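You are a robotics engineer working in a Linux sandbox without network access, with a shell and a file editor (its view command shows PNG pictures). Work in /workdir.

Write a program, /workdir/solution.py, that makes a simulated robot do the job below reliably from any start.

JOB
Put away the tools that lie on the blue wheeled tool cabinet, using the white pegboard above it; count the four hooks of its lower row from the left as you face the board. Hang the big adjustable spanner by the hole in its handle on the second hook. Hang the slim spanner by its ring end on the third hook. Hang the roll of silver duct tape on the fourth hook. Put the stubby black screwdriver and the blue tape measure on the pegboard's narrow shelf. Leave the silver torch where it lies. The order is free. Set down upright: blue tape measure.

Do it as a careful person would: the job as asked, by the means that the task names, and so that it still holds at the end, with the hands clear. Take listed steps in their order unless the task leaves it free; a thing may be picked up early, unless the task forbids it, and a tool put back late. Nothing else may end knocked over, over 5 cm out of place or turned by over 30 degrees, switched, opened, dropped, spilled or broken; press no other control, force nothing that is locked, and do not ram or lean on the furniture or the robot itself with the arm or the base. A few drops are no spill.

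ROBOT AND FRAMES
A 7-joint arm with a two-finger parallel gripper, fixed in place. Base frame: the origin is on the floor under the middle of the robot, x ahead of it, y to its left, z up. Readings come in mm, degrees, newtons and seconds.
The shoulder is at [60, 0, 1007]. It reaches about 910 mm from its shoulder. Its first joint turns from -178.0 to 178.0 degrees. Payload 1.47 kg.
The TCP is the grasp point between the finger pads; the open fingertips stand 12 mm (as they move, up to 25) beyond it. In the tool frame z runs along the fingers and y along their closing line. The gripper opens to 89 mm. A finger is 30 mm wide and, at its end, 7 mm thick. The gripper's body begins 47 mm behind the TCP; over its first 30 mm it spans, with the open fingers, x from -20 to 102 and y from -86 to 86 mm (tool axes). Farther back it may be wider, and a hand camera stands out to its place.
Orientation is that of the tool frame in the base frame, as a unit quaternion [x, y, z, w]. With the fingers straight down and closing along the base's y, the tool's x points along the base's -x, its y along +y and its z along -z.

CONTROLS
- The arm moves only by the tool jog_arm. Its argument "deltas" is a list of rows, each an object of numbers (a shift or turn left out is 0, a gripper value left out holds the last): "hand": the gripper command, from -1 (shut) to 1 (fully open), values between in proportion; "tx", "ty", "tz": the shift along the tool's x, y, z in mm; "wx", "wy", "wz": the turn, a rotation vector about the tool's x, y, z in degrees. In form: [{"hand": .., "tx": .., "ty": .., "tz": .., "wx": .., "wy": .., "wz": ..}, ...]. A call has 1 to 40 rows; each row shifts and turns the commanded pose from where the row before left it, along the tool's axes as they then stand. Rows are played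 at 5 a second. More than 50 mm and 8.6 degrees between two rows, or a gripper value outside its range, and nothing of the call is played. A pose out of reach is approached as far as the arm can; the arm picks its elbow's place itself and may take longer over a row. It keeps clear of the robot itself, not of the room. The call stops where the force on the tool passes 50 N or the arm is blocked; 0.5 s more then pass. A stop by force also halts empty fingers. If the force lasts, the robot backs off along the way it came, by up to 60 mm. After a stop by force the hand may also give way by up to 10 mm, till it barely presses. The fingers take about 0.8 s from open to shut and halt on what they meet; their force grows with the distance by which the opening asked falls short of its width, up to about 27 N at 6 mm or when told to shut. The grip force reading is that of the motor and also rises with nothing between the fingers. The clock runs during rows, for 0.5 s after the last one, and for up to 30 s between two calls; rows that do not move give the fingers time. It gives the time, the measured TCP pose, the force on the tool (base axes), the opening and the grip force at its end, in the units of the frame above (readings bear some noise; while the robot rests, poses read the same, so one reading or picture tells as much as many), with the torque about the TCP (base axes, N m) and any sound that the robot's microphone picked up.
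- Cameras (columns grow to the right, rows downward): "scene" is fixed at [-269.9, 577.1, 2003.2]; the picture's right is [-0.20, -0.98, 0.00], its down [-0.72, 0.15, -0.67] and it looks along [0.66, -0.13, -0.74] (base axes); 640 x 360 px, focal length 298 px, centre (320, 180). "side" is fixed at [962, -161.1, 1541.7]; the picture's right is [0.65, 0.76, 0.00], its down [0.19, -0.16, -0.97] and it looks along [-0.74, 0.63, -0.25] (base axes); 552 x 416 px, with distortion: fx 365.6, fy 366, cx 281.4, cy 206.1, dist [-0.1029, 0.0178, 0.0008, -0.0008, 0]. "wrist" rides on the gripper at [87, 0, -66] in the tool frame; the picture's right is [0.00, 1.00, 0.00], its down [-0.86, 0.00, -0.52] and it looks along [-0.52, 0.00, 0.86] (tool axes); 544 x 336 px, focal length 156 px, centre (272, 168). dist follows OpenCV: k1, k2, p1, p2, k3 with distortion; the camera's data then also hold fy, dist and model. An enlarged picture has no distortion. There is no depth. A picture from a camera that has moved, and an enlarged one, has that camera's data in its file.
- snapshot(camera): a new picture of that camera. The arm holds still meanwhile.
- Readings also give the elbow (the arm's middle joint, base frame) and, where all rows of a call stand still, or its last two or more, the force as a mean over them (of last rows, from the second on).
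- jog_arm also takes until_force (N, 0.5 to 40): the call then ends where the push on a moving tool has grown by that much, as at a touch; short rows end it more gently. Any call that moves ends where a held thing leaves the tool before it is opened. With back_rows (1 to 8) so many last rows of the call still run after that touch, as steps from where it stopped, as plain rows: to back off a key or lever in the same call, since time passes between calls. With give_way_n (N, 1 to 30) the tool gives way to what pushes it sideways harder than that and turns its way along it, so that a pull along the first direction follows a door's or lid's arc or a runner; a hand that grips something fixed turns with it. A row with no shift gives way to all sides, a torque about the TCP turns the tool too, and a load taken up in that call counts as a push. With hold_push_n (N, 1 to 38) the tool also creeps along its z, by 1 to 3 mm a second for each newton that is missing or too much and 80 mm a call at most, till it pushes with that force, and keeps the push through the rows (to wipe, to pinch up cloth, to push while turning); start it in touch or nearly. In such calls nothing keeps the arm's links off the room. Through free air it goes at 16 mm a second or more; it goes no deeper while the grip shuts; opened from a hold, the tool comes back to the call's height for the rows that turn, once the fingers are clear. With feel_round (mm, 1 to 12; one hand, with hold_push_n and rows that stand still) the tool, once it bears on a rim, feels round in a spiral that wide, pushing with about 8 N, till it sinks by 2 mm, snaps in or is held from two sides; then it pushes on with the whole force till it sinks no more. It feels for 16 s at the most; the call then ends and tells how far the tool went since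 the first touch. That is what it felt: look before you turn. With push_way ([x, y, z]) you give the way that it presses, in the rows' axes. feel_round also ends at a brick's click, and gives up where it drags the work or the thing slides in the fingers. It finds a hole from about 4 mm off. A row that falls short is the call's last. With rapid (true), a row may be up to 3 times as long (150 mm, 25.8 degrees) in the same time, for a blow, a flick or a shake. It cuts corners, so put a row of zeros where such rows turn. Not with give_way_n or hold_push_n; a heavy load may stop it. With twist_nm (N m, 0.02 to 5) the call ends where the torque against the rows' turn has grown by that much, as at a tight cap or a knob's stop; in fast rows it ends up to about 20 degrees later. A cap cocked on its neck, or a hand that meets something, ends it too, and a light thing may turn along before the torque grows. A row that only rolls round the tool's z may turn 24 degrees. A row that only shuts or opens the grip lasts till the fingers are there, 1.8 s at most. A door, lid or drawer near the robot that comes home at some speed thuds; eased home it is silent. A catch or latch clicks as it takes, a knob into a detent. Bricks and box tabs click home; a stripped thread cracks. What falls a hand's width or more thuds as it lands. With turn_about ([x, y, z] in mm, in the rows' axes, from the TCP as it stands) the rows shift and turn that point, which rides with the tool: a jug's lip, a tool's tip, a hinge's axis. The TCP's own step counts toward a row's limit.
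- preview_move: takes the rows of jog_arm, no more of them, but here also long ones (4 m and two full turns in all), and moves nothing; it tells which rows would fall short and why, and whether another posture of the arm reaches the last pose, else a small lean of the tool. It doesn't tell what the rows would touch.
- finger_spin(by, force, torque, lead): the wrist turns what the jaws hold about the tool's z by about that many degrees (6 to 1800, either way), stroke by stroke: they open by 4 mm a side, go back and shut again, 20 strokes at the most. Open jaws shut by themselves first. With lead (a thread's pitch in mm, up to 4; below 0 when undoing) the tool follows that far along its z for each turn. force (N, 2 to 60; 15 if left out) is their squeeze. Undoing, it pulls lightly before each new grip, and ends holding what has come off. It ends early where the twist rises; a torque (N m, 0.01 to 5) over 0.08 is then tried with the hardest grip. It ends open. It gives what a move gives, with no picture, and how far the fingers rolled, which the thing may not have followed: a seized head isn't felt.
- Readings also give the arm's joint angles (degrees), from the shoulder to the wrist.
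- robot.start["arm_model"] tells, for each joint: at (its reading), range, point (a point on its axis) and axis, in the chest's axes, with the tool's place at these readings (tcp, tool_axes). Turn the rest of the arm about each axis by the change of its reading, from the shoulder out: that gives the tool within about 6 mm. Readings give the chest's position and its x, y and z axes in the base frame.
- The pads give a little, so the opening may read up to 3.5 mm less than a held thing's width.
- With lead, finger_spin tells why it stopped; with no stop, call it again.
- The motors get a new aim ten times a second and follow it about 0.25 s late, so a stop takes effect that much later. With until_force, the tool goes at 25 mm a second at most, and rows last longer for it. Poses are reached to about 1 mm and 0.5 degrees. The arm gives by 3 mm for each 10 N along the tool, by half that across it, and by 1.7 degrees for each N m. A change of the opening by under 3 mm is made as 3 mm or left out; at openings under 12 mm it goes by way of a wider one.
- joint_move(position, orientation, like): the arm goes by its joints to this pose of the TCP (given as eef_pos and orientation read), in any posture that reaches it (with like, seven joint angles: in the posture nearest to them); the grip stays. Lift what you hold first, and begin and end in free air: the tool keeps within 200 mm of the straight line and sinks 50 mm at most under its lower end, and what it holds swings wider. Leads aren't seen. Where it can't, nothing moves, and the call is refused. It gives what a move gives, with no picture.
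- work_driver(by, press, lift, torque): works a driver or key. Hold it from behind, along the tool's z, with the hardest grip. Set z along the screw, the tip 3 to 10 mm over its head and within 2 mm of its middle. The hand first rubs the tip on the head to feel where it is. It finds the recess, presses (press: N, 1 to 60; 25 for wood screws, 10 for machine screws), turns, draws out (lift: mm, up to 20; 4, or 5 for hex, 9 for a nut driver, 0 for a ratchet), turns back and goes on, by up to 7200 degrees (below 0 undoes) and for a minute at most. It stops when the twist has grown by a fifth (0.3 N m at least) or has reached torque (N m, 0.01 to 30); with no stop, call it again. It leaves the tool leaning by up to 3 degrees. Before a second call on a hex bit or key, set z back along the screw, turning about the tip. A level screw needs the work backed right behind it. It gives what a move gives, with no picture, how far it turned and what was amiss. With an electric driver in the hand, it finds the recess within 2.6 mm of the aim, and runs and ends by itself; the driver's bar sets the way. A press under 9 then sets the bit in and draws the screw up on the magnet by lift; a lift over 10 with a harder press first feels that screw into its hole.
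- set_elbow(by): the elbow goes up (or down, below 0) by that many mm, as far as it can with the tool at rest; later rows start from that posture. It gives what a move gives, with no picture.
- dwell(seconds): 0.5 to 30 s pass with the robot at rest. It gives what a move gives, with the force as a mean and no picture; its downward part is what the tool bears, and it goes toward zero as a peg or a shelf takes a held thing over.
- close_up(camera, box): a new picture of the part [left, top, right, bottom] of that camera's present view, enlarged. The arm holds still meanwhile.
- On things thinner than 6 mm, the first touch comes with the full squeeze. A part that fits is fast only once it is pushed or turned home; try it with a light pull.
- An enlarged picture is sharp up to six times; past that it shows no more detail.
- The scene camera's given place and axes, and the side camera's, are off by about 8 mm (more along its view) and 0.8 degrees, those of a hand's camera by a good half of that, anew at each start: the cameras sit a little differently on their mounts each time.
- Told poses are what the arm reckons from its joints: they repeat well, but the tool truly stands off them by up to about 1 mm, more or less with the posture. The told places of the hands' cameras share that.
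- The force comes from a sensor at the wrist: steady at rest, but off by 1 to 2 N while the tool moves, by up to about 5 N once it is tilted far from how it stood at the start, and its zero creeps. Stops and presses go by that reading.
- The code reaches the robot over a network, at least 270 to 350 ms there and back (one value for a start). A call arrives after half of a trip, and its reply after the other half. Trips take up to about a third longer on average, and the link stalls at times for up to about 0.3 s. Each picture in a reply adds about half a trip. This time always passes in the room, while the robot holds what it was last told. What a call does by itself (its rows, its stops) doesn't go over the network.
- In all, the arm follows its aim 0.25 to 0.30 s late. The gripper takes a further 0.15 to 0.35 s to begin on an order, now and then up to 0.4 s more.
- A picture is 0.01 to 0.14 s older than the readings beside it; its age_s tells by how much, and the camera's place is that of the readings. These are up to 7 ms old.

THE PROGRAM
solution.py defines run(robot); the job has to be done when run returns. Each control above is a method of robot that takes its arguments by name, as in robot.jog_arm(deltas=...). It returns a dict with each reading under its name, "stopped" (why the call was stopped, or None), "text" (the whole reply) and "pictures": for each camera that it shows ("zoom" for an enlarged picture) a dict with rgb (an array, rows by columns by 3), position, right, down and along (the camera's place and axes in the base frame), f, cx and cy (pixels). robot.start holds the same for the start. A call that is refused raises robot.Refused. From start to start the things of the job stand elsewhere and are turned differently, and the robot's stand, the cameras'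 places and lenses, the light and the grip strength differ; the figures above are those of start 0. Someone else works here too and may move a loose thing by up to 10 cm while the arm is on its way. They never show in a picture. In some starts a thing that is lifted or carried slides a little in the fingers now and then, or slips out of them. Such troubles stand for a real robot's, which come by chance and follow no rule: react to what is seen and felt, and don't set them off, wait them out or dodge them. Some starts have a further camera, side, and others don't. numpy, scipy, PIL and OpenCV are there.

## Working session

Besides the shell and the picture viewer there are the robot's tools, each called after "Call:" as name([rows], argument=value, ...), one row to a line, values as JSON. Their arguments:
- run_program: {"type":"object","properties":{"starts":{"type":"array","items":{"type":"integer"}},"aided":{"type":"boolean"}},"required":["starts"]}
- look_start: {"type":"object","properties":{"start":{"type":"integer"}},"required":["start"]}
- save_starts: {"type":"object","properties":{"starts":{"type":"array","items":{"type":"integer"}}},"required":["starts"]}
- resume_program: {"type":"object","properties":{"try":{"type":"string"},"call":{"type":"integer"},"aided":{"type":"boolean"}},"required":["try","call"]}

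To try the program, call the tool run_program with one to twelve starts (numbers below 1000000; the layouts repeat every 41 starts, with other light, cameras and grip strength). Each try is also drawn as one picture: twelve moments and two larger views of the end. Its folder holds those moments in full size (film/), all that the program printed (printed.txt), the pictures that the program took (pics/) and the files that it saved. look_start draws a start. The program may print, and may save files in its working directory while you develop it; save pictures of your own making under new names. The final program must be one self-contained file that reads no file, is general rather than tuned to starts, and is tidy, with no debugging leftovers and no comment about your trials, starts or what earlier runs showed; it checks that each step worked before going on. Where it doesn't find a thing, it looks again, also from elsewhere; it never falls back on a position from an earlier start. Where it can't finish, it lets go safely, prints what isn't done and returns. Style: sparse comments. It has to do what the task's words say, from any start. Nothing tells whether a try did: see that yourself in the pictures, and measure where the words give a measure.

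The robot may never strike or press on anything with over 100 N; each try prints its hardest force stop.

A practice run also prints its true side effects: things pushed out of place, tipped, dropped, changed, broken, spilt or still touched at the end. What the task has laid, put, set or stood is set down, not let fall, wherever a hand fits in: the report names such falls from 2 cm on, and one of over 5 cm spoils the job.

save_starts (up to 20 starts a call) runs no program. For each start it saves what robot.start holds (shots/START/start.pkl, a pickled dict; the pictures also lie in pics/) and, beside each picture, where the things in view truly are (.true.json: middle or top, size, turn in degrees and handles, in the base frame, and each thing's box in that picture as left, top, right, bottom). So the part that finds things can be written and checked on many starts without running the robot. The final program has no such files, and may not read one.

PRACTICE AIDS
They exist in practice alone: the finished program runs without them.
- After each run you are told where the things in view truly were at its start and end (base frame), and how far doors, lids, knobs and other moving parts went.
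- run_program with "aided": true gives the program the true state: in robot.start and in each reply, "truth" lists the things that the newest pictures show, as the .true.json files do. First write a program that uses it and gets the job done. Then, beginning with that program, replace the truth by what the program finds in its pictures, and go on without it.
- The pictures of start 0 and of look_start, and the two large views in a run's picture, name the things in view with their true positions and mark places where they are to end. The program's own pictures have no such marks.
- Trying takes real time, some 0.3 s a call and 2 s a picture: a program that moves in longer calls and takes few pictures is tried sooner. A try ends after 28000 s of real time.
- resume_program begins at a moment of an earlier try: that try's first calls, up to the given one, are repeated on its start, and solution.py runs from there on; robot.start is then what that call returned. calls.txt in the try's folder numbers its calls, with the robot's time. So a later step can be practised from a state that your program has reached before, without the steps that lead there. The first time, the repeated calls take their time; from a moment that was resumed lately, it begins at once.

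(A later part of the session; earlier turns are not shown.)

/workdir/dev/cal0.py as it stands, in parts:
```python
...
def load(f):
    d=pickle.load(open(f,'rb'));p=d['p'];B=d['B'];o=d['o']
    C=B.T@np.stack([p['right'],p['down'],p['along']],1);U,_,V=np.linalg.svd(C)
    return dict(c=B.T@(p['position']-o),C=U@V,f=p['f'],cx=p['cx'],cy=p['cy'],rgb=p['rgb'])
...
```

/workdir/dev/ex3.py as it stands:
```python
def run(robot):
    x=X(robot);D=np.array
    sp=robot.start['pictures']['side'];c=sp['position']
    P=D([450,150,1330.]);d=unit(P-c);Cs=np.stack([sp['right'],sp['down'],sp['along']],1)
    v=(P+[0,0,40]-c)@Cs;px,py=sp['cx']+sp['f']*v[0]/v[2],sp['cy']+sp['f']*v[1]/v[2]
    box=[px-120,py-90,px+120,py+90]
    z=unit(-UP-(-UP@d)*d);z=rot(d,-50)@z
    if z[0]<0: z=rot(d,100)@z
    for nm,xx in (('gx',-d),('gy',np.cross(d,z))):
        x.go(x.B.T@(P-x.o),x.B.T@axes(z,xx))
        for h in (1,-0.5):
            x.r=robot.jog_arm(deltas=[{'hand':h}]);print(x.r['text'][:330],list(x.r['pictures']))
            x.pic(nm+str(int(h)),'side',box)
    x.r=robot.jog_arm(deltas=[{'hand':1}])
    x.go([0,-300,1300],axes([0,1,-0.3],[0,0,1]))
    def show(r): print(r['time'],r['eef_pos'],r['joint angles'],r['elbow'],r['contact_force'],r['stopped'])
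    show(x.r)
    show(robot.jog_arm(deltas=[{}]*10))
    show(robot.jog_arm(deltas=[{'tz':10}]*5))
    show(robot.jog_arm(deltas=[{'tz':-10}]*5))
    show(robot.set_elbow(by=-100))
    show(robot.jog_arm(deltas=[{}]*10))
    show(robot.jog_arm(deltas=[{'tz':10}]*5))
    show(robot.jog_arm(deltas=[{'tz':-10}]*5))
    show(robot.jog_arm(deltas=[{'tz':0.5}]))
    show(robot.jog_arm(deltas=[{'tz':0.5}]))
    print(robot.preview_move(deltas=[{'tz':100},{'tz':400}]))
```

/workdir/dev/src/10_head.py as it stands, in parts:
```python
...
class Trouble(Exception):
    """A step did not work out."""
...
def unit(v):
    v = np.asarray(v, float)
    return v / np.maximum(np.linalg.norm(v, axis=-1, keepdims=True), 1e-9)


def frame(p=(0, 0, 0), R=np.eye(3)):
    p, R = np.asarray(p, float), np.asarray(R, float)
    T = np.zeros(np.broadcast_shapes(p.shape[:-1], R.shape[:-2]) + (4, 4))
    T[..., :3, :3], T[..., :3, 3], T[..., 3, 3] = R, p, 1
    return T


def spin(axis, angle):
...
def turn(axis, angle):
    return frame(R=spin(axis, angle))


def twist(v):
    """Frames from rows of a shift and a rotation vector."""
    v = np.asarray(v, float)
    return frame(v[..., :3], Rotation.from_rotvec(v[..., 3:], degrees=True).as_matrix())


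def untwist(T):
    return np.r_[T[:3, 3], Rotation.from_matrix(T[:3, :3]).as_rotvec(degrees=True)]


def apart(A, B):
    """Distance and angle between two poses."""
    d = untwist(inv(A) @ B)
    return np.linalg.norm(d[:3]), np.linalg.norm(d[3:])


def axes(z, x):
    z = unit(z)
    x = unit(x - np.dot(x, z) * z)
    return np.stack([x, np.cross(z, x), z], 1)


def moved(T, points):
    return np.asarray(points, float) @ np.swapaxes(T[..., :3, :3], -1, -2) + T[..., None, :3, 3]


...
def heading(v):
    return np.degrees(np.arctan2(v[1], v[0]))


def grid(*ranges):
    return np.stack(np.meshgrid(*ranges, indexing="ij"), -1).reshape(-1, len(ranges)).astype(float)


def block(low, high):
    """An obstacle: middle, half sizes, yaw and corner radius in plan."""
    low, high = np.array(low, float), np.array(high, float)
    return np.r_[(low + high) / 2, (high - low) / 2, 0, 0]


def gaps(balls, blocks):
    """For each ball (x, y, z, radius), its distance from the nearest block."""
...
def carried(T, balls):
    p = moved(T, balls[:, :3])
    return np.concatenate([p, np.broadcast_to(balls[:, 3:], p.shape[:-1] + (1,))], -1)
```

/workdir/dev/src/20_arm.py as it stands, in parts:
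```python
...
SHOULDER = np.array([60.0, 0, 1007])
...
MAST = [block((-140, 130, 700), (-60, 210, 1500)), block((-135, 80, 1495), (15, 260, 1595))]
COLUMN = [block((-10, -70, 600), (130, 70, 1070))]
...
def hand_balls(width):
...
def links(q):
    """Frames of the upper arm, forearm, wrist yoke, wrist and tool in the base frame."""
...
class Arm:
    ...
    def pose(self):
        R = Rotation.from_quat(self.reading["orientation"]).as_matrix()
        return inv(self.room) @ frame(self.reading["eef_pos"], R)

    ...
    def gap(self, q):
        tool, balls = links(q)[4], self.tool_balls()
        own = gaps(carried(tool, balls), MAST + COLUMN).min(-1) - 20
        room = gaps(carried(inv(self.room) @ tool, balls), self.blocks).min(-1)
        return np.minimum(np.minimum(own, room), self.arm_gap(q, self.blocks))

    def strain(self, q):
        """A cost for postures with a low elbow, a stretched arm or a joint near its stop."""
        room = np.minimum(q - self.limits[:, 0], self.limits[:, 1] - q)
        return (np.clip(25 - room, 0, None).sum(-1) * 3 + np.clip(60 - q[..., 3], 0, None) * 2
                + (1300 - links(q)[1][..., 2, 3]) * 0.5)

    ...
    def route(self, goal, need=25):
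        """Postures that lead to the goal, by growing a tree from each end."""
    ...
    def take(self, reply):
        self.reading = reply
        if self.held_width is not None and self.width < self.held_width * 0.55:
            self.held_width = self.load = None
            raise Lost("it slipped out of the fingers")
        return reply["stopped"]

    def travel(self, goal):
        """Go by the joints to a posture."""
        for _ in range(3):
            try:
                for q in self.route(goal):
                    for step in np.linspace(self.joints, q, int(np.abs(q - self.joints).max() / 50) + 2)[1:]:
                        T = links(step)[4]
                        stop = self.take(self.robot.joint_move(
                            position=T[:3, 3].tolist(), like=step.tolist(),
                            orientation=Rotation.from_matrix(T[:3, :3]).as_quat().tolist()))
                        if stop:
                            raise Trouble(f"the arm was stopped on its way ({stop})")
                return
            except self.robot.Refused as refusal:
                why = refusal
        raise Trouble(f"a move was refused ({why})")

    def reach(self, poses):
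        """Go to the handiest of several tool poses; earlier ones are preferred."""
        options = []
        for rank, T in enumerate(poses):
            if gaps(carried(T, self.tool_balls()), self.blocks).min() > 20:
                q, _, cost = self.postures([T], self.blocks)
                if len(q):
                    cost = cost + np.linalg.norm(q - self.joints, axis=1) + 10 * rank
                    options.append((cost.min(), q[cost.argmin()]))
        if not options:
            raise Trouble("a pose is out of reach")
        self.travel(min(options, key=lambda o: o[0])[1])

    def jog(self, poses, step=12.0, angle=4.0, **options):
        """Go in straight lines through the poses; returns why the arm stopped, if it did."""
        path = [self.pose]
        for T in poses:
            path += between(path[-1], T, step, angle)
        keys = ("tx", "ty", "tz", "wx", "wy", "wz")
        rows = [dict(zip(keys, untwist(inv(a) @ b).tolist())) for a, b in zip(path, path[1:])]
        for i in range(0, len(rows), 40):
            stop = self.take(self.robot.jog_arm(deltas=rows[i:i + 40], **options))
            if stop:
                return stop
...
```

```bash
cd /workdir; cat > dev/src/30_eyes.py <<'E'
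# ---------------------------------------------------------------- pictures

HAND_CAMERA = frame((87, 0, -66), axes((-0.5176, 0, 0.8556), Y))


class View:
    """A picture and its camera's pose in the room."""

    def __init__(self, picture, room=np.eye(4), mount=np.eye(4)):
        self.rgb = np.asarray(picture["rgb"], np.float32)
        self.f, self.centre = picture["f"], np.array([picture["cx"], picture["cy"]]) - 0.5
        self.told = frame(picture["position"], axes(picture["along"], np.array(picture["right"], float)))
        self.pose = inv(room) @ self.told @ mount
        self.free = np.ones(self.rgb.shape[:2], np.float32)

    @property
    def eye(self):
        return self.pose[:3, 3]

    def project(self, points):
        p = (points - self.eye) @ self.pose[:3, :3]
        return self.centre + self.f * p[..., :2] / np.maximum(p[..., 2:], 1e-2)

    def rays(self, pixels):
        return np.c_[(pixels - self.centre) / self.f, np.ones(len(pixels))]

    def hide(self, balls):
        for ball in balls:
            depth = (ball[:3] - self.eye) @ self.pose[:3, 2]
            if depth > ball[3] + 15:
                stretch = np.linalg.norm(ball[:3] - self.eye) / depth
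                middle = tuple(int(v) for v in self.project(ball[:3]))
                cv2.circle(self.free, middle, int(self.f * (ball[3] + 2) * stretch / depth), 0, -1)

    def flat(self, plane, half, scale, image=None):
        """The picture laid onto a plane's x and y; also where it is valid."""
        x, y = (np.arange(-h, h + 1e-6, scale) for h in half)
        points = plane[:3, 3] + x[None, :, None] * plane[:3, 0] + y[:, None, None] * plane[:3, 1]
        pixels = self.project(points).astype(np.float32)
        image = self.rgb if image is None else image
        return (cv2.remap(image, pixels, None, cv2.INTER_LINEAR, borderMode=cv2.BORDER_REPLICATE),
                cv2.remap(self.free, pixels, None, cv2.INTER_LINEAR) > 0.99)


def blueness(rgb):
    return (rgb[..., 2] - rgb[..., 0]) / (rgb[..., 2] + rgb[..., 0] + 25)


def aimed(eye, target, up=Z, roll=0.0, raise_by=15.0):
    """A tool pose whose camera sees the target somewhat above the fingers."""
    way = np.subtract(target, eye, dtype=float)
    return frame(eye, axes(way, np.cross(way, up))) @ turn(2, roll) @ turn(0, -raise_by) @ inv(HAND_CAMERA)


class Eyes:
    def __init__(self, arm):
        self.arm, self.mount = arm, np.eye(4)

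    def look(self, points=None):
        """A picture of the hand's camera, enlarged to hold the points."""
        arm, whole = self.arm, self.arm.robot.start["pictures"]["wrist"]
        size = np.array(whole["rgb"].shape[1::-1], float)
        zoom = 1.0
        if points is not None:
            p = moved(inv(arm.pose @ HAND_CAMERA), points)
            pixels = np.clip([whole["cx"], whole["cy"]] + whole["f"] * p[:, :2] / np.maximum(p[:, 2:], 1), 0, size)
            low, high = pixels.min(0), pixels.max(0)
            zoom = min(6.0, (size / (high - low + 4)).min())
        if zoom > 1.1:
            half = size / zoom / 2
            middle = np.clip((low + high) / 2, half, size - half)
            box = np.round(np.r_[middle - half, middle + half]).astype(int).tolist()
            picture = arm.robot.close_up(camera="wrist", box=box)["pictures"]["zoom"]
        else:
            picture = arm.robot.snapshot(camera="wrist")["pictures"]["wrist"]
        view = View(picture, arm.room, self.mount)
        view.hide(carried(arm.pose, hand_balls(arm.width)))
        return view


def find_cabinet(view):
    """The blue rim around the dark mat: its pose, with y away from the robot, and a score."""
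    scale, half = 5.0, np.array([1300.0, 1300.0])
    rgb, seen = view.flat(frame((0, 0, MAT + RIM_HEIGHT)), half, scale)
    blue = np.clip(blueness(rgb) * 5, 0, 1) * seen
    dark = (rgb.mean(2) < 0.42 * np.percentile(view.rgb.mean(2), 75)) * (1 - blue) * seen
    spots = grid(np.arange(-90, 91), np.arange(-90, 91))[:, ::-1] * scale

    def match(yaw):
        out = (np.abs(spots @ spin(2, yaw)[:2, :2]) - CABINET).max(1).reshape(181, 181)
        band = lambda middle, width: (lambda w: (w / w.sum()).astype(np.float32))(np.exp(-((out - middle) / width) ** 2))
        score = (cv2.filter2D(blue.astype(np.float32), -1, band(-5, 7) - band(-30, 12))
                 + cv2.filter2D(dark.astype(np.float32), -1, band(-35, 18) - band(20, 14)))
        row, column = np.unravel_index(score.argmax(), score.shape)
        return score.max(), yaw, np.array([column, row]) * scale - half

    best = max((match(yaw) for yaw in range(0, 180, 4)), key=lambda m: m[0])
    score, yaw, middle = max((match(best[1] + d) for d in np.arange(-3, 3.1, 0.5)), key=lambda m: m[0])
    if spin(2, yaw)[:2, 1] @ middle < 0:
        yaw += 180
    return frame((*middle, 0), spin(2, yaw)), score


def peg_holes(view):
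    """Pixels of the pegboard's holes."""
    plane, half = frame((0, 0, 1500), spin(0, 90)), np.array([430.0, 230.0])
    rgb, seen = view.flat(plane, half, 1.0)
    grey = rgb.mean(2)
    board = cv2.medianBlur(grey.astype(np.uint8), 21).astype(np.float32)
    spot = cv2.GaussianBlur((board - grey) / (board + 5), (0, 0), 2.2)
    if seen.sum() < 1000:
        return np.zeros((0, 2))
    plain = ndimage.minimum_filter(board * seen, 25, mode="constant") > 0.65 * np.percentile(board[seen], 80)
    points = []
    for row, column in np.argwhere((spot == ndimage.maximum_filter(spot, 15)) & (spot > 0.08) & plain):
        weight = np.clip(spot[row - 8:row + 9, column - 8:column + 9] - 0.4 * spot[row, column], 0, None)
        points.append((*(np.array(ndimage.center_of_mass(weight))[::-1] + (column - 8, row - 8) - half), 0))
    points = moved(plane, np.reshape(points, (-1, 3)))
    return view.project(points[unit(points - view.eye)[:, 1] > 0.6])


def fit_board(views, room):
    """From the lattice of holes: the room frame, the hand camera's true mount and the misfit."""
    rays = [view.rays(peg_holes(view)) for view in views]
    if min(len(r) for r in rays) < 25:
        return room, np.eye(4), np.inf

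    def board(x):
        return room @ twist([0, x[6], 0, 0, 0, x[7]])

    def hits(x, i):
        T = inv(board(x)) @ views[i].told @ twist(x[:6])
        d = rays[i] @ T[:3, :3].T
        return (T[:3, 3] - d * T[1, 3] / d[:, 1:2])[:, ::2] - x[8:]

    def wave(x, i):
        return np.exp(2j * np.pi * hits(x, i) / PEG_PITCH).mean(0)

    def misfit(x, cells):
        e = np.concatenate([hits(x, i) - c for i, c in enumerate(cells)]).ravel()
        return np.r_[e / (1 + e * e) ** 0.25, x[:3] / 4, x[3:6] / 0.4]

    tries = [np.r_[np.zeros(6), g, 0, 0] for g in grid(np.arange(-60, 61, 3), np.arange(-4, 4.1, 0.5))]
    x = max(tries, key=lambda x: sum(np.abs(wave(x, i)).sum() for i in range(len(views))))
    x[8:] = np.angle(wave(x, 0)) / (2 * np.pi) * PEG_PITCH
    for n in list(range(1, len(views) + 1)) + [len(views)]:
        cells = [np.round(hits(x, i) / PEG_PITCH - np.angle(wave(x, i)) / (2 * np.pi)) * PEG_PITCH for i in range(n)]
        fit = least_squares(misfit, x, args=(cells,))
        x = fit.x
    return board(x), twist(x[:6]), np.median(np.abs(fit.fun))


E
cat > dev/lib.py <<'E'
import glob,pickle,json,os,sys,time
exec(''.join(open(f).read() for f in sorted(glob.glob('/workdir/dev/src/*.py'))))
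np.set_printoptions(precision=2,suppress=True,linewidth=170)
def truth_of(s):
    th={}
    for f in glob.glob(f'/workdir/shots/{s%41}/pics/*.true.json'):
        for t in json.load(open(f))['things']:
            if 'size' in t: th[t['name']]=t
    return th
def true_room(th):
    sh=th['pegboard shelf'];R=spin(2,sh['yaw']);o=np.array(sh['top'])*[1,1,0]
    if R[:,1]@o<0:R=spin(2,sh['yaw']+180)
    return frame(o+R[:,1]*48.7,R)
E
cat > dev/t_cab.py <<'E'
from lib import *
for s in range(40):
    d=pickle.load(open(f'/workdir/shots/{s}/start.pkl','rb'));t=time.time()
    T,sc=find_cabinet(View(d['pictures']['scene']))
    print(s,untwist(inv(true_room(truth_of(s)))@T)[[0,1,5]].round(1),round(float(sc),2),end=' | ' if s%4<3 else '\n')
print(time.time()-t)
E
python3 dev/t_cab.py
```

```text
0 [ -23.3 -213.5   -0.5] 1.72 | 1 [   4.9 -207.8   -0. ] 1.59 | 2 [ -17.7 -213.5   -0. ] 1.39 | 3 [  -0.  -217.     0.5] 1.49
4 [  -5.7 -217.    -0. ] 1.42 | 5 [  -7.1 -202.8    0.5] 1.53 | 6 [  15.  -215.7    0.5] 1.22 | 7 [ -15.  -220.7   -0. ] 1.37
8 [ -20.5 -217.7    1. ] 1.29 | 9 [  20.  -205.7    0.5] 1.43 | 10 [  25.  -225.7    0.5] 1.4 | 11 [  10.6 -220.5   -0. ] 1.13
12 [  10.  -205.7   -0. ] 1.3 | 13 [  -0.7 -220.5   -0.5] 1.45 | 14 [ -20.  -240.7    0.5] 1.57 | 15 [ -10.  -215.7    0.5] 1.45
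16 [   7.1 -188.7   -0. ] 1.39 | 17 [  29.  -196.5   -0. ] 1.67 | 18 [ -29. -263.   -1.] 0.69 | 19 [ -16.3 -220.5    1. ] 1.0
20 [  -3.5 -192.2    0.5] 1.39 | 21 [ -14.8 -213.5   -0. ] 1.22 | 22 [ -10.6 -213.5   -0.5] 1.23 | 23 [ -13.4 -210.6   -1.5] 1.48
24 [ -38.2 -214.2   -0. ] 0.98 | 25 [  15.  -195.7   -0. ] 1.28 | 26 [ -20.  -230.7    0.5] 1.4 | 27 [ -15.  -220.7   -0. ] 1.68
28 [   2.1 -231.8   -0.5] 1.7 | 29 [ -30.  -210.7   -0. ] 1.38 | 30 [  14.1 -209.9   -0.5] 1.2 | 31 [  -4.2 -202.8   -0. ] 1.19
32 [  17.  -238.2   -0. ] 1.19 | 33 [   7.1 -217.    -0. ] 1.53 | 34 [ -21.2 -224.1   -1. ] 1.44 | 35 [ -10.  -230.7   -0. ] 1.28
36 [  -6.4 -210.6   -0.5] 0.98 | 37 [ -37.5 -220.5   -0. ] 1.37 | 38 [  -0.  -217.    -0.5] 1.36 | 39 [  -0.  -224.1    0.5] 1.18
2.541435956954956
```

```bash
cd /workdir; python3 - <<'E'
s=open('dev/src/30_eyes.py').read()
a=s.index('def find_cabinet');b=s.index('def peg_holes')
s=s[:a]+'''def find_cabinet(view, near, reach, scale, yaws):
    """The blue rim around the dark mat, searched about a frame: its pose and a score."""
    half = np.array([reach, reach])
    rgb, seen = view.flat(near @ frame((0, 0, MAT + RIM_HEIGHT)), half, scale)
    blue = (np.clip(blueness(rgb) * 5, 0, 1) * seen).astype(np.float32)
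    dark = (rgb.mean(2) < 0.42 * np.percentile(view.rgb.mean(2), 80)) * (1 - blue) * seen
    steps = np.arange(-440, 441, scale)
    spots = np.stack(np.meshgrid(steps, steps), -1)

    def match(yaw):
        out = (np.abs(spots @ spin(2, yaw)[:2, :2]) - CABINET).max(-1)

        def band(middle, width):
            weight = np.exp(-((out - middle) / width) ** 2)
            return (weight / weight.sum()).astype(np.float32)

        score = (cv2.filter2D(blue, -1, band(-5, 7) - band(-30, 12), borderType=cv2.BORDER_CONSTANT)
                 + cv2.filter2D(dark, -1, band(-35, 18) - band(20, 14), borderType=cv2.BORDER_CONSTANT))
        row, column = np.unravel_index(score.argmax(), score.shape)
        return float(score.max()), yaw, np.array([column, row]) * scale - half

    best = max((match(yaw) for yaw in yaws), key=lambda m: m[0])
    score, yaw, middle = max((match(best[1] + d) for d in np.arange(-2, 2.1, 0.5)), key=lambda m: m[0])
    return near @ frame((*middle, 0), spin(2, yaw)), score


'''+s[b:]
open('dev/src/30_eyes.py','w').write(s)
E
cat > dev/collect.py <<'E'
import pickle,time
def furniture(cabinet, hooks):
    z = hooks[1][2]
    blocks = [block((-2000, 12, 0), (2000, 500, 3000)), block((-455, 0, 1118), (455, 100, 1800)),
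              block((-268, -94, 1219), (268, 0, 1228)), block((-268, -96, 1219), (268, -91, 1243)),
              block((-455, -125, z + 90), (455, 0, 1800)), block((165, -75, z - 65), (228, 0, 1800)),
              block((-428, -98, z - 95), (-308, 0, z + 25))]
    blocks += [block((h[0] - w, -d, h[2] - 5), (h[0] + w, 0, h[2] + 22)) for h, w, d in zip(hooks[1:], (4, 4, 16), (86, 86, 97))]
    x, y = CABINET
    parts = [block((-x, -y, 0), (x, y, MAT)), block((-x, -y - 45, 0), (x + 70, y, MAT - 25))]
    for s in (-1, 1):
        parts += [block((s * (x - 5) - 5, -y, 0), (s * (x - 5) + 5, y, MAT + RIM_HEIGHT)), block((-x, s * (y - 5) - 5, 0), (x, s * (y - 5) + 5, MAT + RIM_HEIGHT))]
    for p in parts:
        p[:3], p[6] = at(cabinet, p[:3]), heading(cabinet[:, 0])
    return blocks + parts

def run(robot):
    arm=Arm(robot);eyes=Eyes(arm);out={'truth':robot.start.get('truth')};t0=time.time()
    cab,sc=find_cabinet(View(robot.start['pictures']['scene']),np.eye(4),1300,5.0,range(0,180,4))
    if cab[:3,1]@cab[:3,3]<0: cab=cab@turn(2,180)
    arm.room=cab@frame((0,218,0));cab=frame((0,-218,0))
    hooks=np.array([[x,0,1423] for x in (-368,-114,114,368)])
    arm.blocks=furniture(cab,hooks)+[block((-400,-500,0),(400,0,1060)),block((-900,-180,0),(900,0,2000))]
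    arm.reach([aimed((x,y,1400),(0,-220,MAT),roll=r) for r in (0,180) for y in (-470,-400) for x in (0,100,-100)])
    v=eyes.look();out['cab']=v
    c2,sc2=find_cabinet(v,cab,440,2.5,(-3,0,3));print('cab',sc,sc2,untwist(inv(cab)@c2).round(1))
    arm.room=arm.room@c2@frame((0,218,0))
    arm.blocks=furniture(cab,hooks)+[block((-400,-500,0),(400,0,1040)),block((-900,-130,0),(900,0,2000))]
    me=at(inv(arm.room),SHOULDER)[0]*0.4
    views=[]
    for eye,tgt,roll in (((0,-330,1440),(0,0,1420),0),((-110,-300,1400),(20,0,1400),-65),((0,-320,1290),(0,0,1470),0),((110,-300,1400),(-20,0,1400),65),((0,-300,1500),(0,0,1380),0)):
        arm.reach([aimed(np.add(eye,(me+dx,-dy,-dz)),np.add(tgt,(me,0,0)),roll=roll,raise_by=20) for dy,dz in ((0,0),(40,20),(80,50)) for dx in (0,me)])
        views.append(eyes.look())
    room,eyes.mount,mis=fit_board(views,arm.room);print('board',untwist(inv(arm.room)@room).round(1),untwist(eyes.mount).round(2),mis)
    cab=inv(room)@arm.room@cab;arm.room=room;out['cal']=views
    arm.blocks=furniture(cab,hooks)+[block((-400,-500,0),(400,0,1040))]
    out['hooks']=[]
    for ex,xs in ((0,(-368,-114,114)),(230,(-114,114,368))):
        arm.reach([aimed((ex+dx,-y,z),(ex,0,1430),raise_by=25) for y,z in ((260,1440),(300,1410),(340,1380)) for dx in (0,-40)])
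        for x in xs: out['hooks'].append(eyes.look(grid((x-60,x+60),(-100,0),(1390,1470))))
    out['survey']=[]
    for s in (-1,1):
        arm.reach([aimed((s*x,-y,z),(s*160,-200,MAT),up=Y,roll=r) for r in (0,-s*40,s*40) for x,y,z in ((150,380,1330),(120,420,1300),(80,340,1300))])
        for xs,ys in (((-30,333),(-444,-200)),((-30,333),(-240,8)),((-333,30),(-444,8))):
            out['survey'].append(eyes.look(grid(np.array(xs)*s,ys,(MAT,MAT+40))))
    out['room']=arm.room;out['mount']=eyes.mount;out['cabinet']=cab
    for k in ('cal','hooks','survey'): out[k]=[dict(vars(v),rgb=v.rgb.astype(np.uint8),free=v.free.astype(np.uint8)) for v in out[k]]
    out['cab']=dict(vars(out['cab']))
    pickle.dump(out,open('data.pkl','wb'));print(time.time()-t0)
E
cat dev/src/[123]*.py dev/collect.py > solution.py
```

```text
(no output)
```

Call:
run_program(starts=[1,3])

```text
start 1: the program ran to its end; ended at 61 s after 43 calls; force stops 0; side effects: none; picture: runs/008_start1/film.png
truly, at the start (base frame, mm): stubby screwdriver middle [557.0, 547.0, 976.0], turned -140.0 degrees; pegboard shelf top [479.0, 691.0, 1228.0], turned -45.0 degrees; tape measure middle [497.0, 682.0, 993.0], turned -17.0 degrees; adjustable spanner middle [354.0, 494.0, 968.0], turned -135.0 degrees; bottom second pegboard hook top [397.0, 771.0, 1423.0], turned -45.0 degrees; spanner middle [232.0, 556.0, 964.0], turned 85.0 degrees; bottom third pegboard hook top [559.0, 609.0, 1423.0], turned -45.0 degrees; duct tape middle [118.0, 711.0, 984.0], turned 132.0 degrees; bottom right pegboard hook top [734.0, 425.0, 1423.0], turned -45.0 degrees
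truly, at the end (base frame, mm): stubby screwdriver middle [557.0, 547.0, 976.0], turned -140.0 degrees; pegboard shelf top [479.0, 691.0, 1228.0], turned -45.0 degrees; tape measure middle [497.0, 682.0, 993.0], turned -17.0 degrees; adjustable spanner middle [354.0, 494.0, 968.0], turned -135.0 degrees; bottom second pegboard hook top [397.0, 771.0, 1423.0], turned -45.0 degrees; spanner middle [232.0, 556.0, 964.0], turned 85.0 degrees; bottom third pegboard hook top [559.0, 609.0, 1423.0], turned -45.0 degrees; duct tape middle [118.0, 711.0, 984.0], turned 132.0 degrees; bottom right pegboard hook top [734.0, 425.0, 1423.0], turned -45.0 degrees; top tool cabinet drawer middle [296.0, 509.0, 872.0], slid to 0.0 (shut 0.0, open 375.0); torch middle [616.0, 473.0, 982.0], turned 45.0 degrees; second tool cabinet drawer middle [296.0, 509.0, 779.0], slid to 0.0 (shut 0.0, open 375.0); wire brush middle [630.0, 573.0, 1497.0], turned 45.0 degrees
truly, parts that move: top tool cabinet drawer slides from 0 (shut) to 375 (open) mm: 0 at the start, 0 to 0 on the way, 0 at the end; second tool cabinet drawer slides from 0 (shut) to 375 (open) mm: 0 at the start, 0 to 0 on the way, 0 at the end
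cab 1.5849487781524658 1.3676140308380127 [-7.5 -2.5  0.   0.   0.   0. ]
board [-0.  -6.2  0.   0.   0.  -0.2] [-3.15 -1.19 10.03 -0.12  0.32  0.05] 0.43007215170928337
33.54301571846008

start 3: the program crashed; ended at 33 s after 20 calls; force stops 0; side effects: none; picture: runs/008_start3/film.png
truly, at the start (base frame, mm): stubby screwdriver middle [126.0, -465.0, 976.0], turned 140.0 degrees; pegboard shelf top [479.0, -549.0, 1228.0], turned -135.0 degrees; tape measure middle [439.0, -612.0, 993.0], turned 29.0 degrees; adjustable spanner middle [266.0, -387.0, 968.0], turned -36.0 degrees; bottom second pegboard hook top [559.0, -468.0, 1423.0], turned -135.0 degrees; spanner middle [355.0, -304.0, 964.0], turned 159.0 degrees; bottom third pegboard hook top [397.0, -629.0, 1423.0], turned -135.0 degrees; duct tape middle [657.0, -341.0, 984.0], turned -141.0 degrees; bottom right pegboard hook top [213.0, -804.0, 1423.0], turned -135.0 degrees
truly, at the end (base frame, mm): stubby screwdriver middle [126.0, -465.0, 976.0], turned 140.0 degrees; pegboard shelf top [479.0, -549.0, 1228.0], turned -135.0 degrees; tape measure middle [439.0, -612.0, 993.0], turned 29.0 degrees; adjustable spanner middle [266.0, -387.0, 968.0], turned -36.0 degrees; bottom second pegboard hook top [559.0, -468.0, 1423.0], turned -135.0 degrees; spanner middle [355.0, -304.0, 964.0], turned 159.0 degrees; bottom third pegboard hook top [397.0, -629.0, 1423.0], turned -135.0 degrees; duct tape middle [657.0, -341.0, 984.0], turned -141.0 degrees; bottom right pegboard hook top [213.0, -804.0, 1423.0], turned -135.0 degrees; top tool cabinet drawer middle [296.0, -367.0, 872.0], slid to 0.0 (shut 0.0, open 375.0); masking tape middle [757.0, -307.0, 1385.0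], turned 35.0 degrees; wire brush middle [361.0, -701.0, 1497.0], turned -45.0 degrees; masking tape middle [487.0, -576.0, 1589.0], turned 34.0 degrees; torch middle [263.0, -716.0, 982.0], turned -45.0 degrees
truly, parts that move: top tool cabinet drawer slides from 0 (shut) to 375 (open) mm: 0 at the start, 0 to 0 on the way, 0 at the end
cab 1.4864493608474731 0.9537019729614258 [-12.5   0.    0.    0.    0.    0.5]
Traceback (most recent call last):
  File "solution.py", line 564, in run
    arm.reach([aimed(np.add(eye,(me+dx,-dy,-dz)),np.add(tgt,(me,0,0)),roll=roll,raise_by=20) for dy,dz in ((0,0),(40,20),(80,50)) for dx in (0,me)])
    ~~~~~~~~~^^^^^^^^^^^^^^^^^^^^^^^^^^^^^^^^^^^^^^^^^^^^^^^^^^^^^^^^^^^^^^^^^^^^^^^^^^^^^^^^^^^^^^^^^^^^^^^^^^^^^^^^^^^^^^^^^^^^^^^^^^^^^^^^^^^^^^^
  File "solution.py", line 352, in reach
    self.travel(min(options, key=lambda o: o[0])[1])
    ~~~~~~~~~~~^^^^^^^^^^^^^^^^^^^^^^^^^^^^^^^^^^^^^
  File "solution.py", line 339, in travel
    raise Trouble(f"a move was refused ({why})")
<run_path>.Trouble: a move was refused (it found no way there; nothing moved)
```

```bash
cd /workdir; cat runs/008_start3/calls.txt | tail -12 | cut -c1-200; cat > dev/dbg.py <<'E'
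class Spy:
    def __init__(s,robot,log): s._r=robot;s.start=robot.start;s.Refused=robot.Refused;s._log=log;s._last=robot.start;s._n=0
    def __getattr__(s,name):
        f=getattr(s._r,name)
        def call(**k):
            s._n+=1
            short={a:(np.round(b,1).tolist() if a in('position','like') else b) for a,b in k.items() if a not in('deltas','orientation')}
            if 'deltas' in k: short['rows']=len(k['deltas']);short['sum']={a:round(sum(r.get(a,0) for r in k['deltas']),1) for a in k['deltas'][0]}
            try: r=f(**k)
            except s.Refused as e:
                s._n-=1;print(name,short,'REFUSED',e,'from',s._last['joint angles'],file=s._log,flush=True);raise
            if 'eef_pos' in r:
                s._last=r;extra=[l for l in r['text'].split('\n') if not l.startswith(('time','eef','orient','contact','wrist_t','width','finger_f','joint a','elbow','chest','mean'))]
                print(s._n,name,short,'->',r['time'],r['eef_pos'],r['joint angles'],'F',r.get('mean force',r['contact_force']),r['wrist_torque'],'w',r['width'],r['finger_force'],r['stopped'],extra,file=s._log,flush=True)
            else: print(s._n,name,short,file=s._log,flush=True)
            return r
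        return call
_run=run
def run(robot):
    return _run(Spy(robot,open('spy.txt','w')))
E
cat dev/src/[123]*.py dev/collect.py dev/dbg.py > solution.py
```

```text
6 14.3 s joint_move
7 14.6 s snapshot
8 16.4 s joint_move
9 18.2 s joint_move
10 18.6 s snapshot
11 21.1 s joint_move
12 23.0 s joint_move
13 24.9 s joint_move
14 26.7 s joint_move
15 28.7 s joint_move
16 30.3 s joint_move
17 32.0 s joint_move
```

Call:
run_program(starts=[3])

```text
start 3: the program crashed; ended at 35 s after 20 calls; force stops 0; side effects: none; picture: runs/009_start3/film.png
truly, at the start (base frame, mm): stubby screwdriver middle [126.0, -465.0, 976.0], turned 140.0 degrees; pegboard shelf top [479.0, -549.0, 1228.0], turned -135.0 degrees; tape measure middle [439.0, -612.0, 993.0], turned 29.0 degrees; adjustable spanner middle [266.0, -387.0, 968.0], turned -36.0 degrees; bottom second pegboard hook top [559.0, -468.0, 1423.0], turned -135.0 degrees; spanner middle [355.0, -304.0, 964.0], turned 159.0 degrees; bottom third pegboard hook top [397.0, -629.0, 1423.0], turned -135.0 degrees; duct tape middle [657.0, -341.0, 984.0], turned -141.0 degrees; bottom right pegboard hook top [213.0, -804.0, 1423.0], turned -135.0 degrees
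truly, at the end (base frame, mm): stubby screwdriver middle [126.0, -465.0, 976.0], turned 140.0 degrees; pegboard shelf top [479.0, -549.0, 1228.0], turned -135.0 degrees; tape measure middle [439.0, -612.0, 993.0], turned 29.0 degrees; adjustable spanner middle [266.0, -387.0, 968.0], turned -36.0 degrees; bottom second pegboard hook top [559.0, -468.0, 1423.0], turned -135.0 degrees; spanner middle [355.0, -304.0, 964.0], turned 159.0 degrees; bottom third pegboard hook top [397.0, -629.0, 1423.0], turned -135.0 degrees; duct tape middle [657.0, -341.0, 984.0], turned -141.0 degrees; bottom right pegboard hook top [213.0, -804.0, 1423.0], turned -135.0 degrees; top tool cabinet drawer middle [296.0, -367.0, 872.0], slid to 0.0 (shut 0.0, open 375.0); masking tape middle [757.0, -307.0, 1385.0], turned 35.0 degrees; wire brush middle [361.0, -701.0, 1497.0], turned -45.0 degrees; masking tape middle [487.0, -576.0, 1589.0], turned 34.0 degrees; torch middle [263.0, -716.0, 982.0], turned -45.0 degrees
truly, parts that move: top tool cabinet drawer slides from 0 (shut) to 375 (open) mm: 0 at the start, 0 to 0 on the way, 0 at the end
cab 1.4864493608474731 0.9656342267990112 [-12.5   0.    0.    0.    0.    0.5]
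Traceback (most recent call last):
  File "solution.py", line 601, in run
    return _run(Spy(robot,open('spy.txt','w')))
  File "solution.py", line 564, in run
    arm.reach([aimed(np.add(eye,(me+dx,-dy,-dz)),np.add(tgt,(me,0,0)),roll=roll,raise_by=20) for dy,dz in ((0,0),(40,20),(80,50)) for dx in (0,me)])
    ~~~~~~~~~^^^^^^^^^^^^^^^^^^^^^^^^^^^^^^^^^^^^^^^^^^^^^^^^^^^^^^^^^^^^^^^^^^^^^^^^^^^^^^^^^^^^^^^^^^^^^^^^^^^^^^^^^^^^^^^^^^^^^^^^^^^^^^^^^^^^^^^
  File "solution.py", line 352, in reach
    self.travel(min(options, key=lambda o: o[0])[1])
    ~~~~~~~~~~~^^^^^^^^^^^^^^^^^^^^^^^^^^^^^^^^^^^^^
  File "solution.py", line 339, in travel
    raise Trouble(f"a move was refused ({why})")
<run_path>.Trouble: a move was refused (it found no way there; nothing moved)
```

```bash
cd /workdir; sed -e "s/'position': //; s/'like': //; s/ F \[.*//" runs/009_start3/spy.txt | cut -c1-220
```

```text
1 joint_move {[291.1, -274.8, 1359.3], [46.1, -24.0, -48.3, 58.1, -39.3, 124.2, -141.0]} -> 5.0 [290.9, -274.8, 1359.2] [44.2, -22.9, -48.8, 58.0, -37.4, 123.6, -142.0]
2 snapshot {'camera': 'wrist'}
3 joint_move {[432.2, -241.7, 1371.2], [33.2, -26.6, -43.3, 77.0, -17.8, 85.3, -120.8]} -> 8.9 [432.0, -242.2, 1370.6] [32.7, -26.6, -43.2, 77.2, -17.6, 85.0, -121.0]
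4 joint_move {[501.3, -221.6, 1410.9], [22.2, -30.4, -37.9, 95.9, 1.7, 46.9, -99.5]} -> 11.0 [501.3, -221.6, 1410.4] [-24.8, -20.4, -10.0, 94.0, 35.0, 53.9, -119.3]
5 joint_move {[484.2, -279.1, 1426.6], [11.2, -34.1, -32.4, 114.9, 21.3, 8.6, -78.2]} -> 12.9 [484.1, -279.4, 1426.1] [-49.4, -25.8, 7.1, 108.7, 78.1, 31.5, -113.1]
6 joint_move {[368.2, -371.4, 1362.6], [0.3, -37.9, -27.0, 133.8, 40.9, -29.8, -57.0]} -> 15.4 [367.9, -371.5, 1362.1] [19.4, -44.2, -33.7, 129.9, 53.6, -39.1, -78.9]
7 snapshot {'camera': 'wrist'}
8 joint_move {[367.1, -363.3, 1377.5], [9.5, -35.1, -25.4, 125.7, 61.2, -41.4, -110.0]} -> 17.7 [367.0, -363.5, 1377.7] [4.8, -33.9, -23.0, 126.2, 60.7, -39.3, -107.3]
9 joint_move {[381.4, -360.2, 1369.3], [-0.3, -26.0, -17.1, 121.5, 68.8, -43.7, -141.0]} -> 19.4 [381.1, -360.7, 1369.0] [-4.5, -25.6, -14.3, 121.7, 69.3, -41.9, -140.3]
10 snapshot {'camera': 'wrist'}
11 joint_move {[449.6, -356.2, 1457.5], [13.6, -19.2, -36.3, 115.8, 27.4, -40.6, -145.6]} -> 22.4 [450.6, -355.9, 1458.1] [8.6, -17.9, -33.0, 115.9, 26.4, -40.1, -142.6]
12 joint_move {[543.5, -273.6, 1475.3], [31.7, -12.8, -58.2, 109.8, -14.4, -39.4, -151.0]} -> 24.3 [543.8, -273.5, 1475.7] [26.7, -11.1, -54.9, 109.6, -15.2, -39.7, -148.3]
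13 joint_move {[617.9, -170.9, 1399.9], [49.8, -6.4, -80.2, 103.9, -56.3, -38.1, -156.3]} -> 26.1 [618.2, -171.6, 1400.7] [47.5, -3.6, -80.3, 103.0, -56.5, -40.2, -153.0]
14 joint_move {[630.0, -137.8, 1279.2], [67.9, 0.1, -102.2, 97.9, -98.1, -36.9, -161.7]} -> 28.0 [630.2, -137.7, 1279.2] [54.2, -1.2, -87.4, 97.9, -99.4, -35.6, -161.3]
15 joint_move {[574.6, -211.3, 1223.9], [86.0, 6.5, -124.2, 92.0, -140.0, -35.6, -167.0]} -> 29.9 [574.3, -211.7, 1223.9] [80.8, 7.4, -120.4, 92.2, -137.2, -36.5, -169.0]
16 joint_move {[515.4, -328.0, 1185.6], [76.8, 25.2, -123.6, 110.9, -148.0, -9.3, -158.6]} -> 31.7 [515.2, -327.9, 1185.6] [78.1, 24.8, -124.4, 111.3, -148.4, -8.5, -158.7]
17 joint_move {[414.3, -389.7, 1219.2], [72.8, 43.0, -126.7, 129.6, -158.8, 18.0, -148.2]} -> 33.3 [414.5, -390.1, 1219.3] [76.6, 39.9, -129.4, 130.3, -154.7, 19.7, -155.5]
joint_move {[412.6, -381.4, 1266.5], [56.8, 54.2, -112.5, 141.4, -158.9, 65.1, -141.0]} REFUSED it found no way there; nothing moved from [76.6, 39.9, -129.4, 130.3, -154.7, 19.7, -155.5]
joint_move {[412.6, -381.4, 1266.5], [56.8, 54.2, -112.5, 141.4, -158.9, 65.1, -141.0]} REFUSED it found no way there; nothing moved from [76.6, 39.9, -129.4, 130.3, -154.7, 19.7, -155.5]
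joint_move {[412.6, -381.4, 1266.5], [56.8, 54.2, -112.5, 141.4, -158.9, 65.1, -141.0]} REFUSED it found no way there; nothing moved from [76.6, 39.9, -129.4, 130.3, -154.7, 19.7, -155.5]
```

```bash
cd /workdir; python3 - <<'E'
s=open('dev/src/20_arm.py').read()
a=s.index('    def travel(self');b=s.index('    def reach(self')
s=s[:a]+'''    def travel(self, goal):
        """Go to a posture's tool pose, planning anew where the arm's elbow has gone its own way."""
        target = inv(self.room) @ links(goal)[4]
        stuck = 0
        for _ in range(14):
            way = [self.joints] + self.route(goal)
            dense = np.concatenate([np.linspace(a, b, int(np.abs(b - a).max()) + 2)[1:] for a, b in zip(way, way[1:])])
            poses = inv(self.room) @ links(dense)[4]
            step, angle = (40, 8) if self.load is None else (25, 6)
            rows, last = [], self.pose
            for i in range(len(poses)):
                ahead = apart(last, poses[min(i + 1, len(poses) - 1)])
                if i == len(poses) - 1 or ahead[0] > step or ahead[1] > angle:
                    rows.append(i)
                    last = poses[i]
            for n in range(0, len(rows), 12):
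                leg = rows[n:n + 12]
                stop = self.jog(poses[leg], 49, 8.5)
                if stop and "force" in stop:
                    raise Trouble(f"the arm was stopped on its way ({stop})")
                if not self.is_at(poses[leg[-1]]):
                    stuck += 1
                    if stuck > 1:
                        self.repose(dense[leg[-1]])
                    break
                if leg[-1] != rows[-1] and np.abs(self.joints - dense[leg[-1]]).max() > 30:
                    break
            if self.is_at(target):
                return
        raise Trouble("the arm does not get there")

    def is_at(self, T):
        distance, angle = apart(self.pose, T)
        return distance < 5 and angle < 2.5

    def repose(self, q):
        """Let the robot change to a posture by its joints, which is only safe in free air."""
        T = links(q)[4]
        if min(self.gap(q), self.gap(self.joints)) > 70:
            try:
                self.take(self.robot.joint_move(position=T[:3, 3].tolist(), like=q.tolist(),
                                                orientation=Rotation.from_matrix(T[:3, :3]).as_quat().tolist()))
            except self.robot.Refused:
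                pass

'''+s[b:]
s=s.replace('''        own = gaps(carried(tool, balls), MAST + COLUMN).min(-1) - 20
''','''        own = gaps(carried(tool, balls), MAST + COLUMN).min(-1) - 20
        own = np.minimum(own, np.minimum(150 - q[..., 3], 160 - q[..., 5]) * 4)
''')
s=s.replace("np.clip(60 - q[..., 3], 0, None) * 2\n","np.clip(np.abs(q[..., 3] - 90) - 30, 0, None) * 3\n")
open('dev/src/20_arm.py','w').write(s)
s=open('dev/collect.py').read()
a=s.index("    me=at(");b=s.index("    room,eyes.mount")
s=s[:a]+'''    me=at(inv(arm.room),SHOULDER)[0]*0.4
    views=[]
    for across,rise,roll in ((0,0,0),(-90,0,-55),(110,0,0),(0,40,55),(-110,-30,0)):
        arm.reach([aimed((me+across,-y,z+rise),(me-across*0.4,0,1420-rise),roll=roll*k,raise_by=25) for k in (1,0.7) for y,z in ((270,1440),(300,1410),(340,1380))])
        views.append(eyes.look())
'''+s[b:]
open('dev/collect.py','w').write(s)
E
cat dev/src/[123]*.py dev/collect.py dev/dbg.py > solution.py
```

```text
(no output)
```

Call:
run_program(starts=[3,18])

```text
start 3: the program ran to its end; ended at 63 s after 34 calls; force stops 0; side effects: none; picture: runs/010_start3/film.png
truly, at the start (base frame, mm): stubby screwdriver middle [126.0, -465.0, 976.0], turned 140.0 degrees; pegboard shelf top [479.0, -549.0, 1228.0], turned -135.0 degrees; tape measure middle [439.0, -612.0, 993.0], turned 29.0 degrees; adjustable spanner middle [266.0, -387.0, 968.0], turned -36.0 degrees; bottom second pegboard hook top [559.0, -468.0, 1423.0], turned -135.0 degrees; spanner middle [355.0, -304.0, 964.0], turned 159.0 degrees; bottom third pegboard hook top [397.0, -629.0, 1423.0], turned -135.0 degrees; duct tape middle [657.0, -341.0, 984.0], turned -141.0 degrees; bottom right pegboard hook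 top [213.0, -804.0, 1423.0], turned -135.0 degrees
truly, at the end (base frame, mm): stubby screwdriver middle [126.0, -465.0, 976.0], turned 140.0 degrees; pegboard shelf top [479.0, -549.0, 1228.0], turned -135.0 degrees; tape measure middle [439.0, -612.0, 993.0], turned 29.0 degrees; adjustable spanner middle [266.0, -387.0, 968.0], turned -36.0 degrees; bottom second pegboard hook top [559.0, -468.0, 1423.0], turned -135.0 degrees; spanner middle [355.0, -304.0, 964.0], turned 159.0 degrees; bottom third pegboard hook top [397.0, -629.0, 1423.0], turned -135.0 degrees; duct tape middle [657.0, -341.0, 984.0], turned -141.0 degrees; bottom right pegboard hook top [213.0, -804.0, 1423.0], turned -135.0 degrees; top tool cabinet drawer middle [296.0, -367.0, 872.0], slid to 0.0 (shut 0.0, open 375.0); torch middle [263.0, -716.0, 982.0], turned -45.0 degrees
truly, parts that move: top tool cabinet drawer slides from 0 (shut) to 375 (open) mm: 0 at the start, 0 to 0 on the way, 0 at the end
cab 1.4864493608474731 0.9556106328964233 [-12.5   0.    0.    0.    0.    0.5]
board [ 0.  -0.4  0.   0.   0.  -1. ] [-2.23  1.81 -5.66 -0.46 -0.32  0.15] 0.3178249185331088
33.855077505111694

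start 18: the program ran to its end; ended at 47 s after 31 calls; force stops 0; side effects: none; picture: runs/010_start18/film.png
truly, at the start (base frame, mm): stubby screwdriver middle [373.0, -375.0, 976.0], turned 85.0 degrees; pegboard shelf top [691.0, -337.0, 1228.0], turned -135.0 degrees; tape measure middle [608.0, -216.0, 993.0], turned -133.0 degrees; adjustable spanner middle [499.0, -245.0, 968.0], turned 135.0 degrees; bottom second pegboard hook top [771.0, -256.0, 1423.0], turned -135.0 degrees; spanner middle [544.0, -106.0, 964.0], turned 105.0 degrees; bottom third pegboard hook top [609.0, -417.0, 1423.0], turned -135.0 degrees; duct tape middle [844.0, -177.0, 984.0], turned 154.0 degrees; bottom right pegboard hook top [425.0, -592.0, 1423.0], turned -135.0 degrees; top tool cabinet drawer middle [509.0, -155.0, 872.0], slid to 0.0 (shut 0.0, open 375.0)
truly, at the end (base frame, mm): stubby screwdriver middle [373.0, -375.0, 976.0], turned 85.0 degrees; pegboard shelf top [691.0, -337.0, 1228.0], turned -135.0 degrees; tape measure middle [608.0, -216.0, 993.0], turned -133.0 degrees; adjustable spanner middle [499.0, -245.0, 968.0], turned 135.0 degrees; bottom second pegboard hook top [771.0, -256.0, 1423.0], turned -135.0 degrees; spanner middle [544.0, -106.0, 964.0], turned 105.0 degrees; bottom third pegboard hook top [609.0, -417.0, 1423.0], turned -135.0 degrees; duct tape middle [844.0, -177.0, 984.0], turned 154.0 degrees; bottom right pegboard hook top [425.0, -592.0, 1423.0], turned -135.0 degrees; top tool cabinet drawer middle [509.0, -155.0, 872.0], slid to 0.0 (shut 0.0, open 375.0); torch middle [478.0, -506.0, 982.0], turned -45.0 degrees
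truly, parts that move: top tool cabinet drawer slides from 0 (shut) to 375 (open) mm: 0 at the start, 0 to 0 on the way, 0 at the end; second tool cabinet drawer slides from 0 (shut) to 375 (open) mm: 0 at the start, 0 to 0 on the way, 0 at the end
cab 0.696048378944397 1.3270219564437866 [30.  47.5  0.   0.   0.   0.5]
board [-0.  -0.7  0.   0.   0.   0.5] [ 3.01 -0.43 -8.27 -0.35  0.02 -0.36] 0.3390171097510922
27.788175344467163
```

```bash
cd /workdir; cat > dev/spy.py <<'E'
import sys,re
for l in open(sys.argv[1]):
    l=re.sub(r"'sum': \{(.*?)\}",lambda m:re.sub(r"'\w+': ","",m.group(1)),l.rstrip())
    l=l.replace("'","").replace(' None []','').replace('jog_arm ','').replace(', ',' ')
    if 'close_up' in l or 'snapshot' in l: continue
    if len(sys.argv)>2 and not(int(sys.argv[2])<=int(l.split()[0] if l[0].isdigit() else sys.argv[2])<=int(sys.argv[3])): continue
    print(l[:420])
E
python3 dev/spy.py runs/010_start3/spy.txt | sed 's/ F \[.*\] w/ w/'; cat > dev/t_room.py <<'E'
from lib import *
for f in sorted(glob.glob('/workdir/runs/*/data.pkl')):
    s=int(f.split('start')[1].split('/')[0]);d=pickle.load(open(f,'rb'))
    print(s,untwist(inv(true_room(truth_of(s)))@d['room']),untwist(d['mount']))
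E
python3 dev/t_room.py
```

```text
1 {rows: 11 -129.7 -287.7 -113.6 8.5 -14.7 65.7} -> 5.5 [290.9 -274.8 1359.0] [37.9 -21.1 -47.6 59.2 -33.7 121.4 -144.1] w 88.8 0.2 None ["joints allow a turn about the tools z of: [330.0 -40.0]"]
3 {rows: 12 -30.9 273.4 34.1 -70.5 1.2 47.2} -> 9.9 [525.3 -225.0 1450.8] [44.4 -37.3 -48.6 93.2 -9.8 38.0 -89.1] w 88.8 0.0 None ["joints allow a turn about the tools z of: [300.0 -110.0]"]
4 {rows: 12 -186.3 131.6 -64.4 -50.8 -11.2 65.6} -> 13.2 [421.2 -397.6 1371.8] [-4.6 -26.6 -30.7 125.2 21.1 -18.0 -37.7] w 88.8 0.0 None ["joints allow a turn about the tools z of: [340.0 -230.0]"]
5 {rows: 1 -17.3 16.5 -6.7 -3.9 -1.6 3.7} -> 14.2 [405.6 -407.9 1355.6] [-11.3 -25.7 -26.0 127.3 25.8 -19.5 -36.0] w 88.8 0.1 None ["joints allow a turn about the tools z of: [330.0 -240.0]"]
7 {rows: 8 16.3 1.2 -53.3 -13.7 -4.2 -57.4} -> 17.4 [367.6 -369.7 1366.5] [-73.4 -32.0 29.5 131.6 46.2 -20.7 -85.6] w 88.8 0.1 None ["joints allow a turn about the tools z of: [300.0 -250.0]"]
9 {rows: 12 -40.3 -35.6 43.5 53.8 23.2 47.0} -> 21.4 [331.5 -440.0 1333.1] [-47.2 -21.8 -24.4 118.8 97.3 54.0 -106.4] w 88.8 0.1 None ["joints allow a turn about the tools z of: [280.0 -70.0]"]
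11 {rows: 10 -18.8 -80.8 2.4 -43.4 -3.8 48.3} -> 24.9 [424.1 -335.5 1388.9] [-9.9 -14.9 -11.7 86.4 130.8 -38.3 -82.0] w 88.8 0.0 None ["joints allow a turn about the tools z of: [290.0 -100.0]"]
13 {rows: 10 8.7 21.6 35.7 -15.6 38.4 -48.7} -> 28.3 [457.3 -360.2 1340.6] [-14.4 2.4 -2.6 108.9 63.3 -65.4 -58.7] w 88.8 0.1 None ["joints allow a turn about the tools z of: [230.0 -110.0]"]
15 {rows: 3 8.8 62.7 38.5 19.5 -9.2 3.3} -> 31.4 [412.0 -418.0 1357.6] [-19.2 -17.3 -14.0 121.3 47.6 -28.9 -49.8] w 88.8 0.0 None ["joints allow a turn about the tools z of: [320.0 -290.0]"]
19 {rows: 7 -4.7 227.0 34.4 0.1 0.0 -0.0} -> 36.1 [250.0 -580.3 1359.0] [14.6 -35.2 -66.0 112.9 14.9 -14.5 -46.6] w 88.8 0.1 None ["joints allow a turn about the tools z of: [360.0 -240.0]"]
23 {rows: 12 -264.1 -232.3 -223.0 1.0 -45.3 0.9} -> 42.1 [317.9 -188.5 1194.9] [-77.2 -73.7 19.0 146.3 41.9 60.1 -19.7] w 88.8 0.1 None ["joints allow a turn about the tools z of: [220.0 0.0]"]
24 {rows: 12 343.0 62.7 -126.9 14.4 26.9 -24.3} -> 46.6 [322.5 -289.9 1549.9] [-76.2 -27.4 2.6 82.5 54.5 66.6 -51.2] w 88.8 0.0 None ["joints allow a turn about the tools z of: [230.0 -130.0]"]
25 {rows: 12 100.5 -325.3 250.7 49.3 41.1 15.3} -> 49.9 [541.2 62.1 1649.9] [-48.5 -16.1 33.7 74.2 100.1 37.7 -69.9] w 88.8 0.1 None ["joints allow a turn about the tools z of: [240.0 -100.0]"]
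26 {rows: 12 12.7 405.8 -145.7 -63.2 6.0 -11.4} -> 53.6 [430.0 -330.6 1535.1] [-61.2 -21.6 20.3 93.4 104.0 2.4 -76.3] w 88.8 0.1 None ["joints allow a turn about the tools z of: [330.0 -110.0]"]
27 {rows: 12 -403.5 29.5 -141.8 -7.6 -55.6 -18.3} -> 57.1 [317.0 -173.7 1191.8] [-77.4 -75.6 18.8 146.0 42.0 63.9 -20.3] w 88.8 0.0 None ["joints allow a turn about the tools z of: [220.0 0.0]"]
31 {rows: 9 48.0 284.1 -8.7 -5.9 -6.8 -5.8} -> 61.6 [134.4 -398.2 1222.5] [-89.2 -34.9 -3.4 121.4 29.9 65.2 -54.0] w 88.8 0.1 None ["joints allow a turn about the tools z of: [250.0 -20.0]"]
1 [-2.55  1.54  0.    0.    0.   -0.2 ] [-3.15 -1.19 10.03 -0.12  0.32  0.05]
18 [ 3.73  1.28  0.    0.    0.   -0.  ] [ 3.01 -0.43 -8.27 -0.35  0.02 -0.36]
3 [-16.3    0.42   0.     0.     0.    -0.03] [-2.23  1.81 -5.66 -0.46 -0.32  0.15]
```

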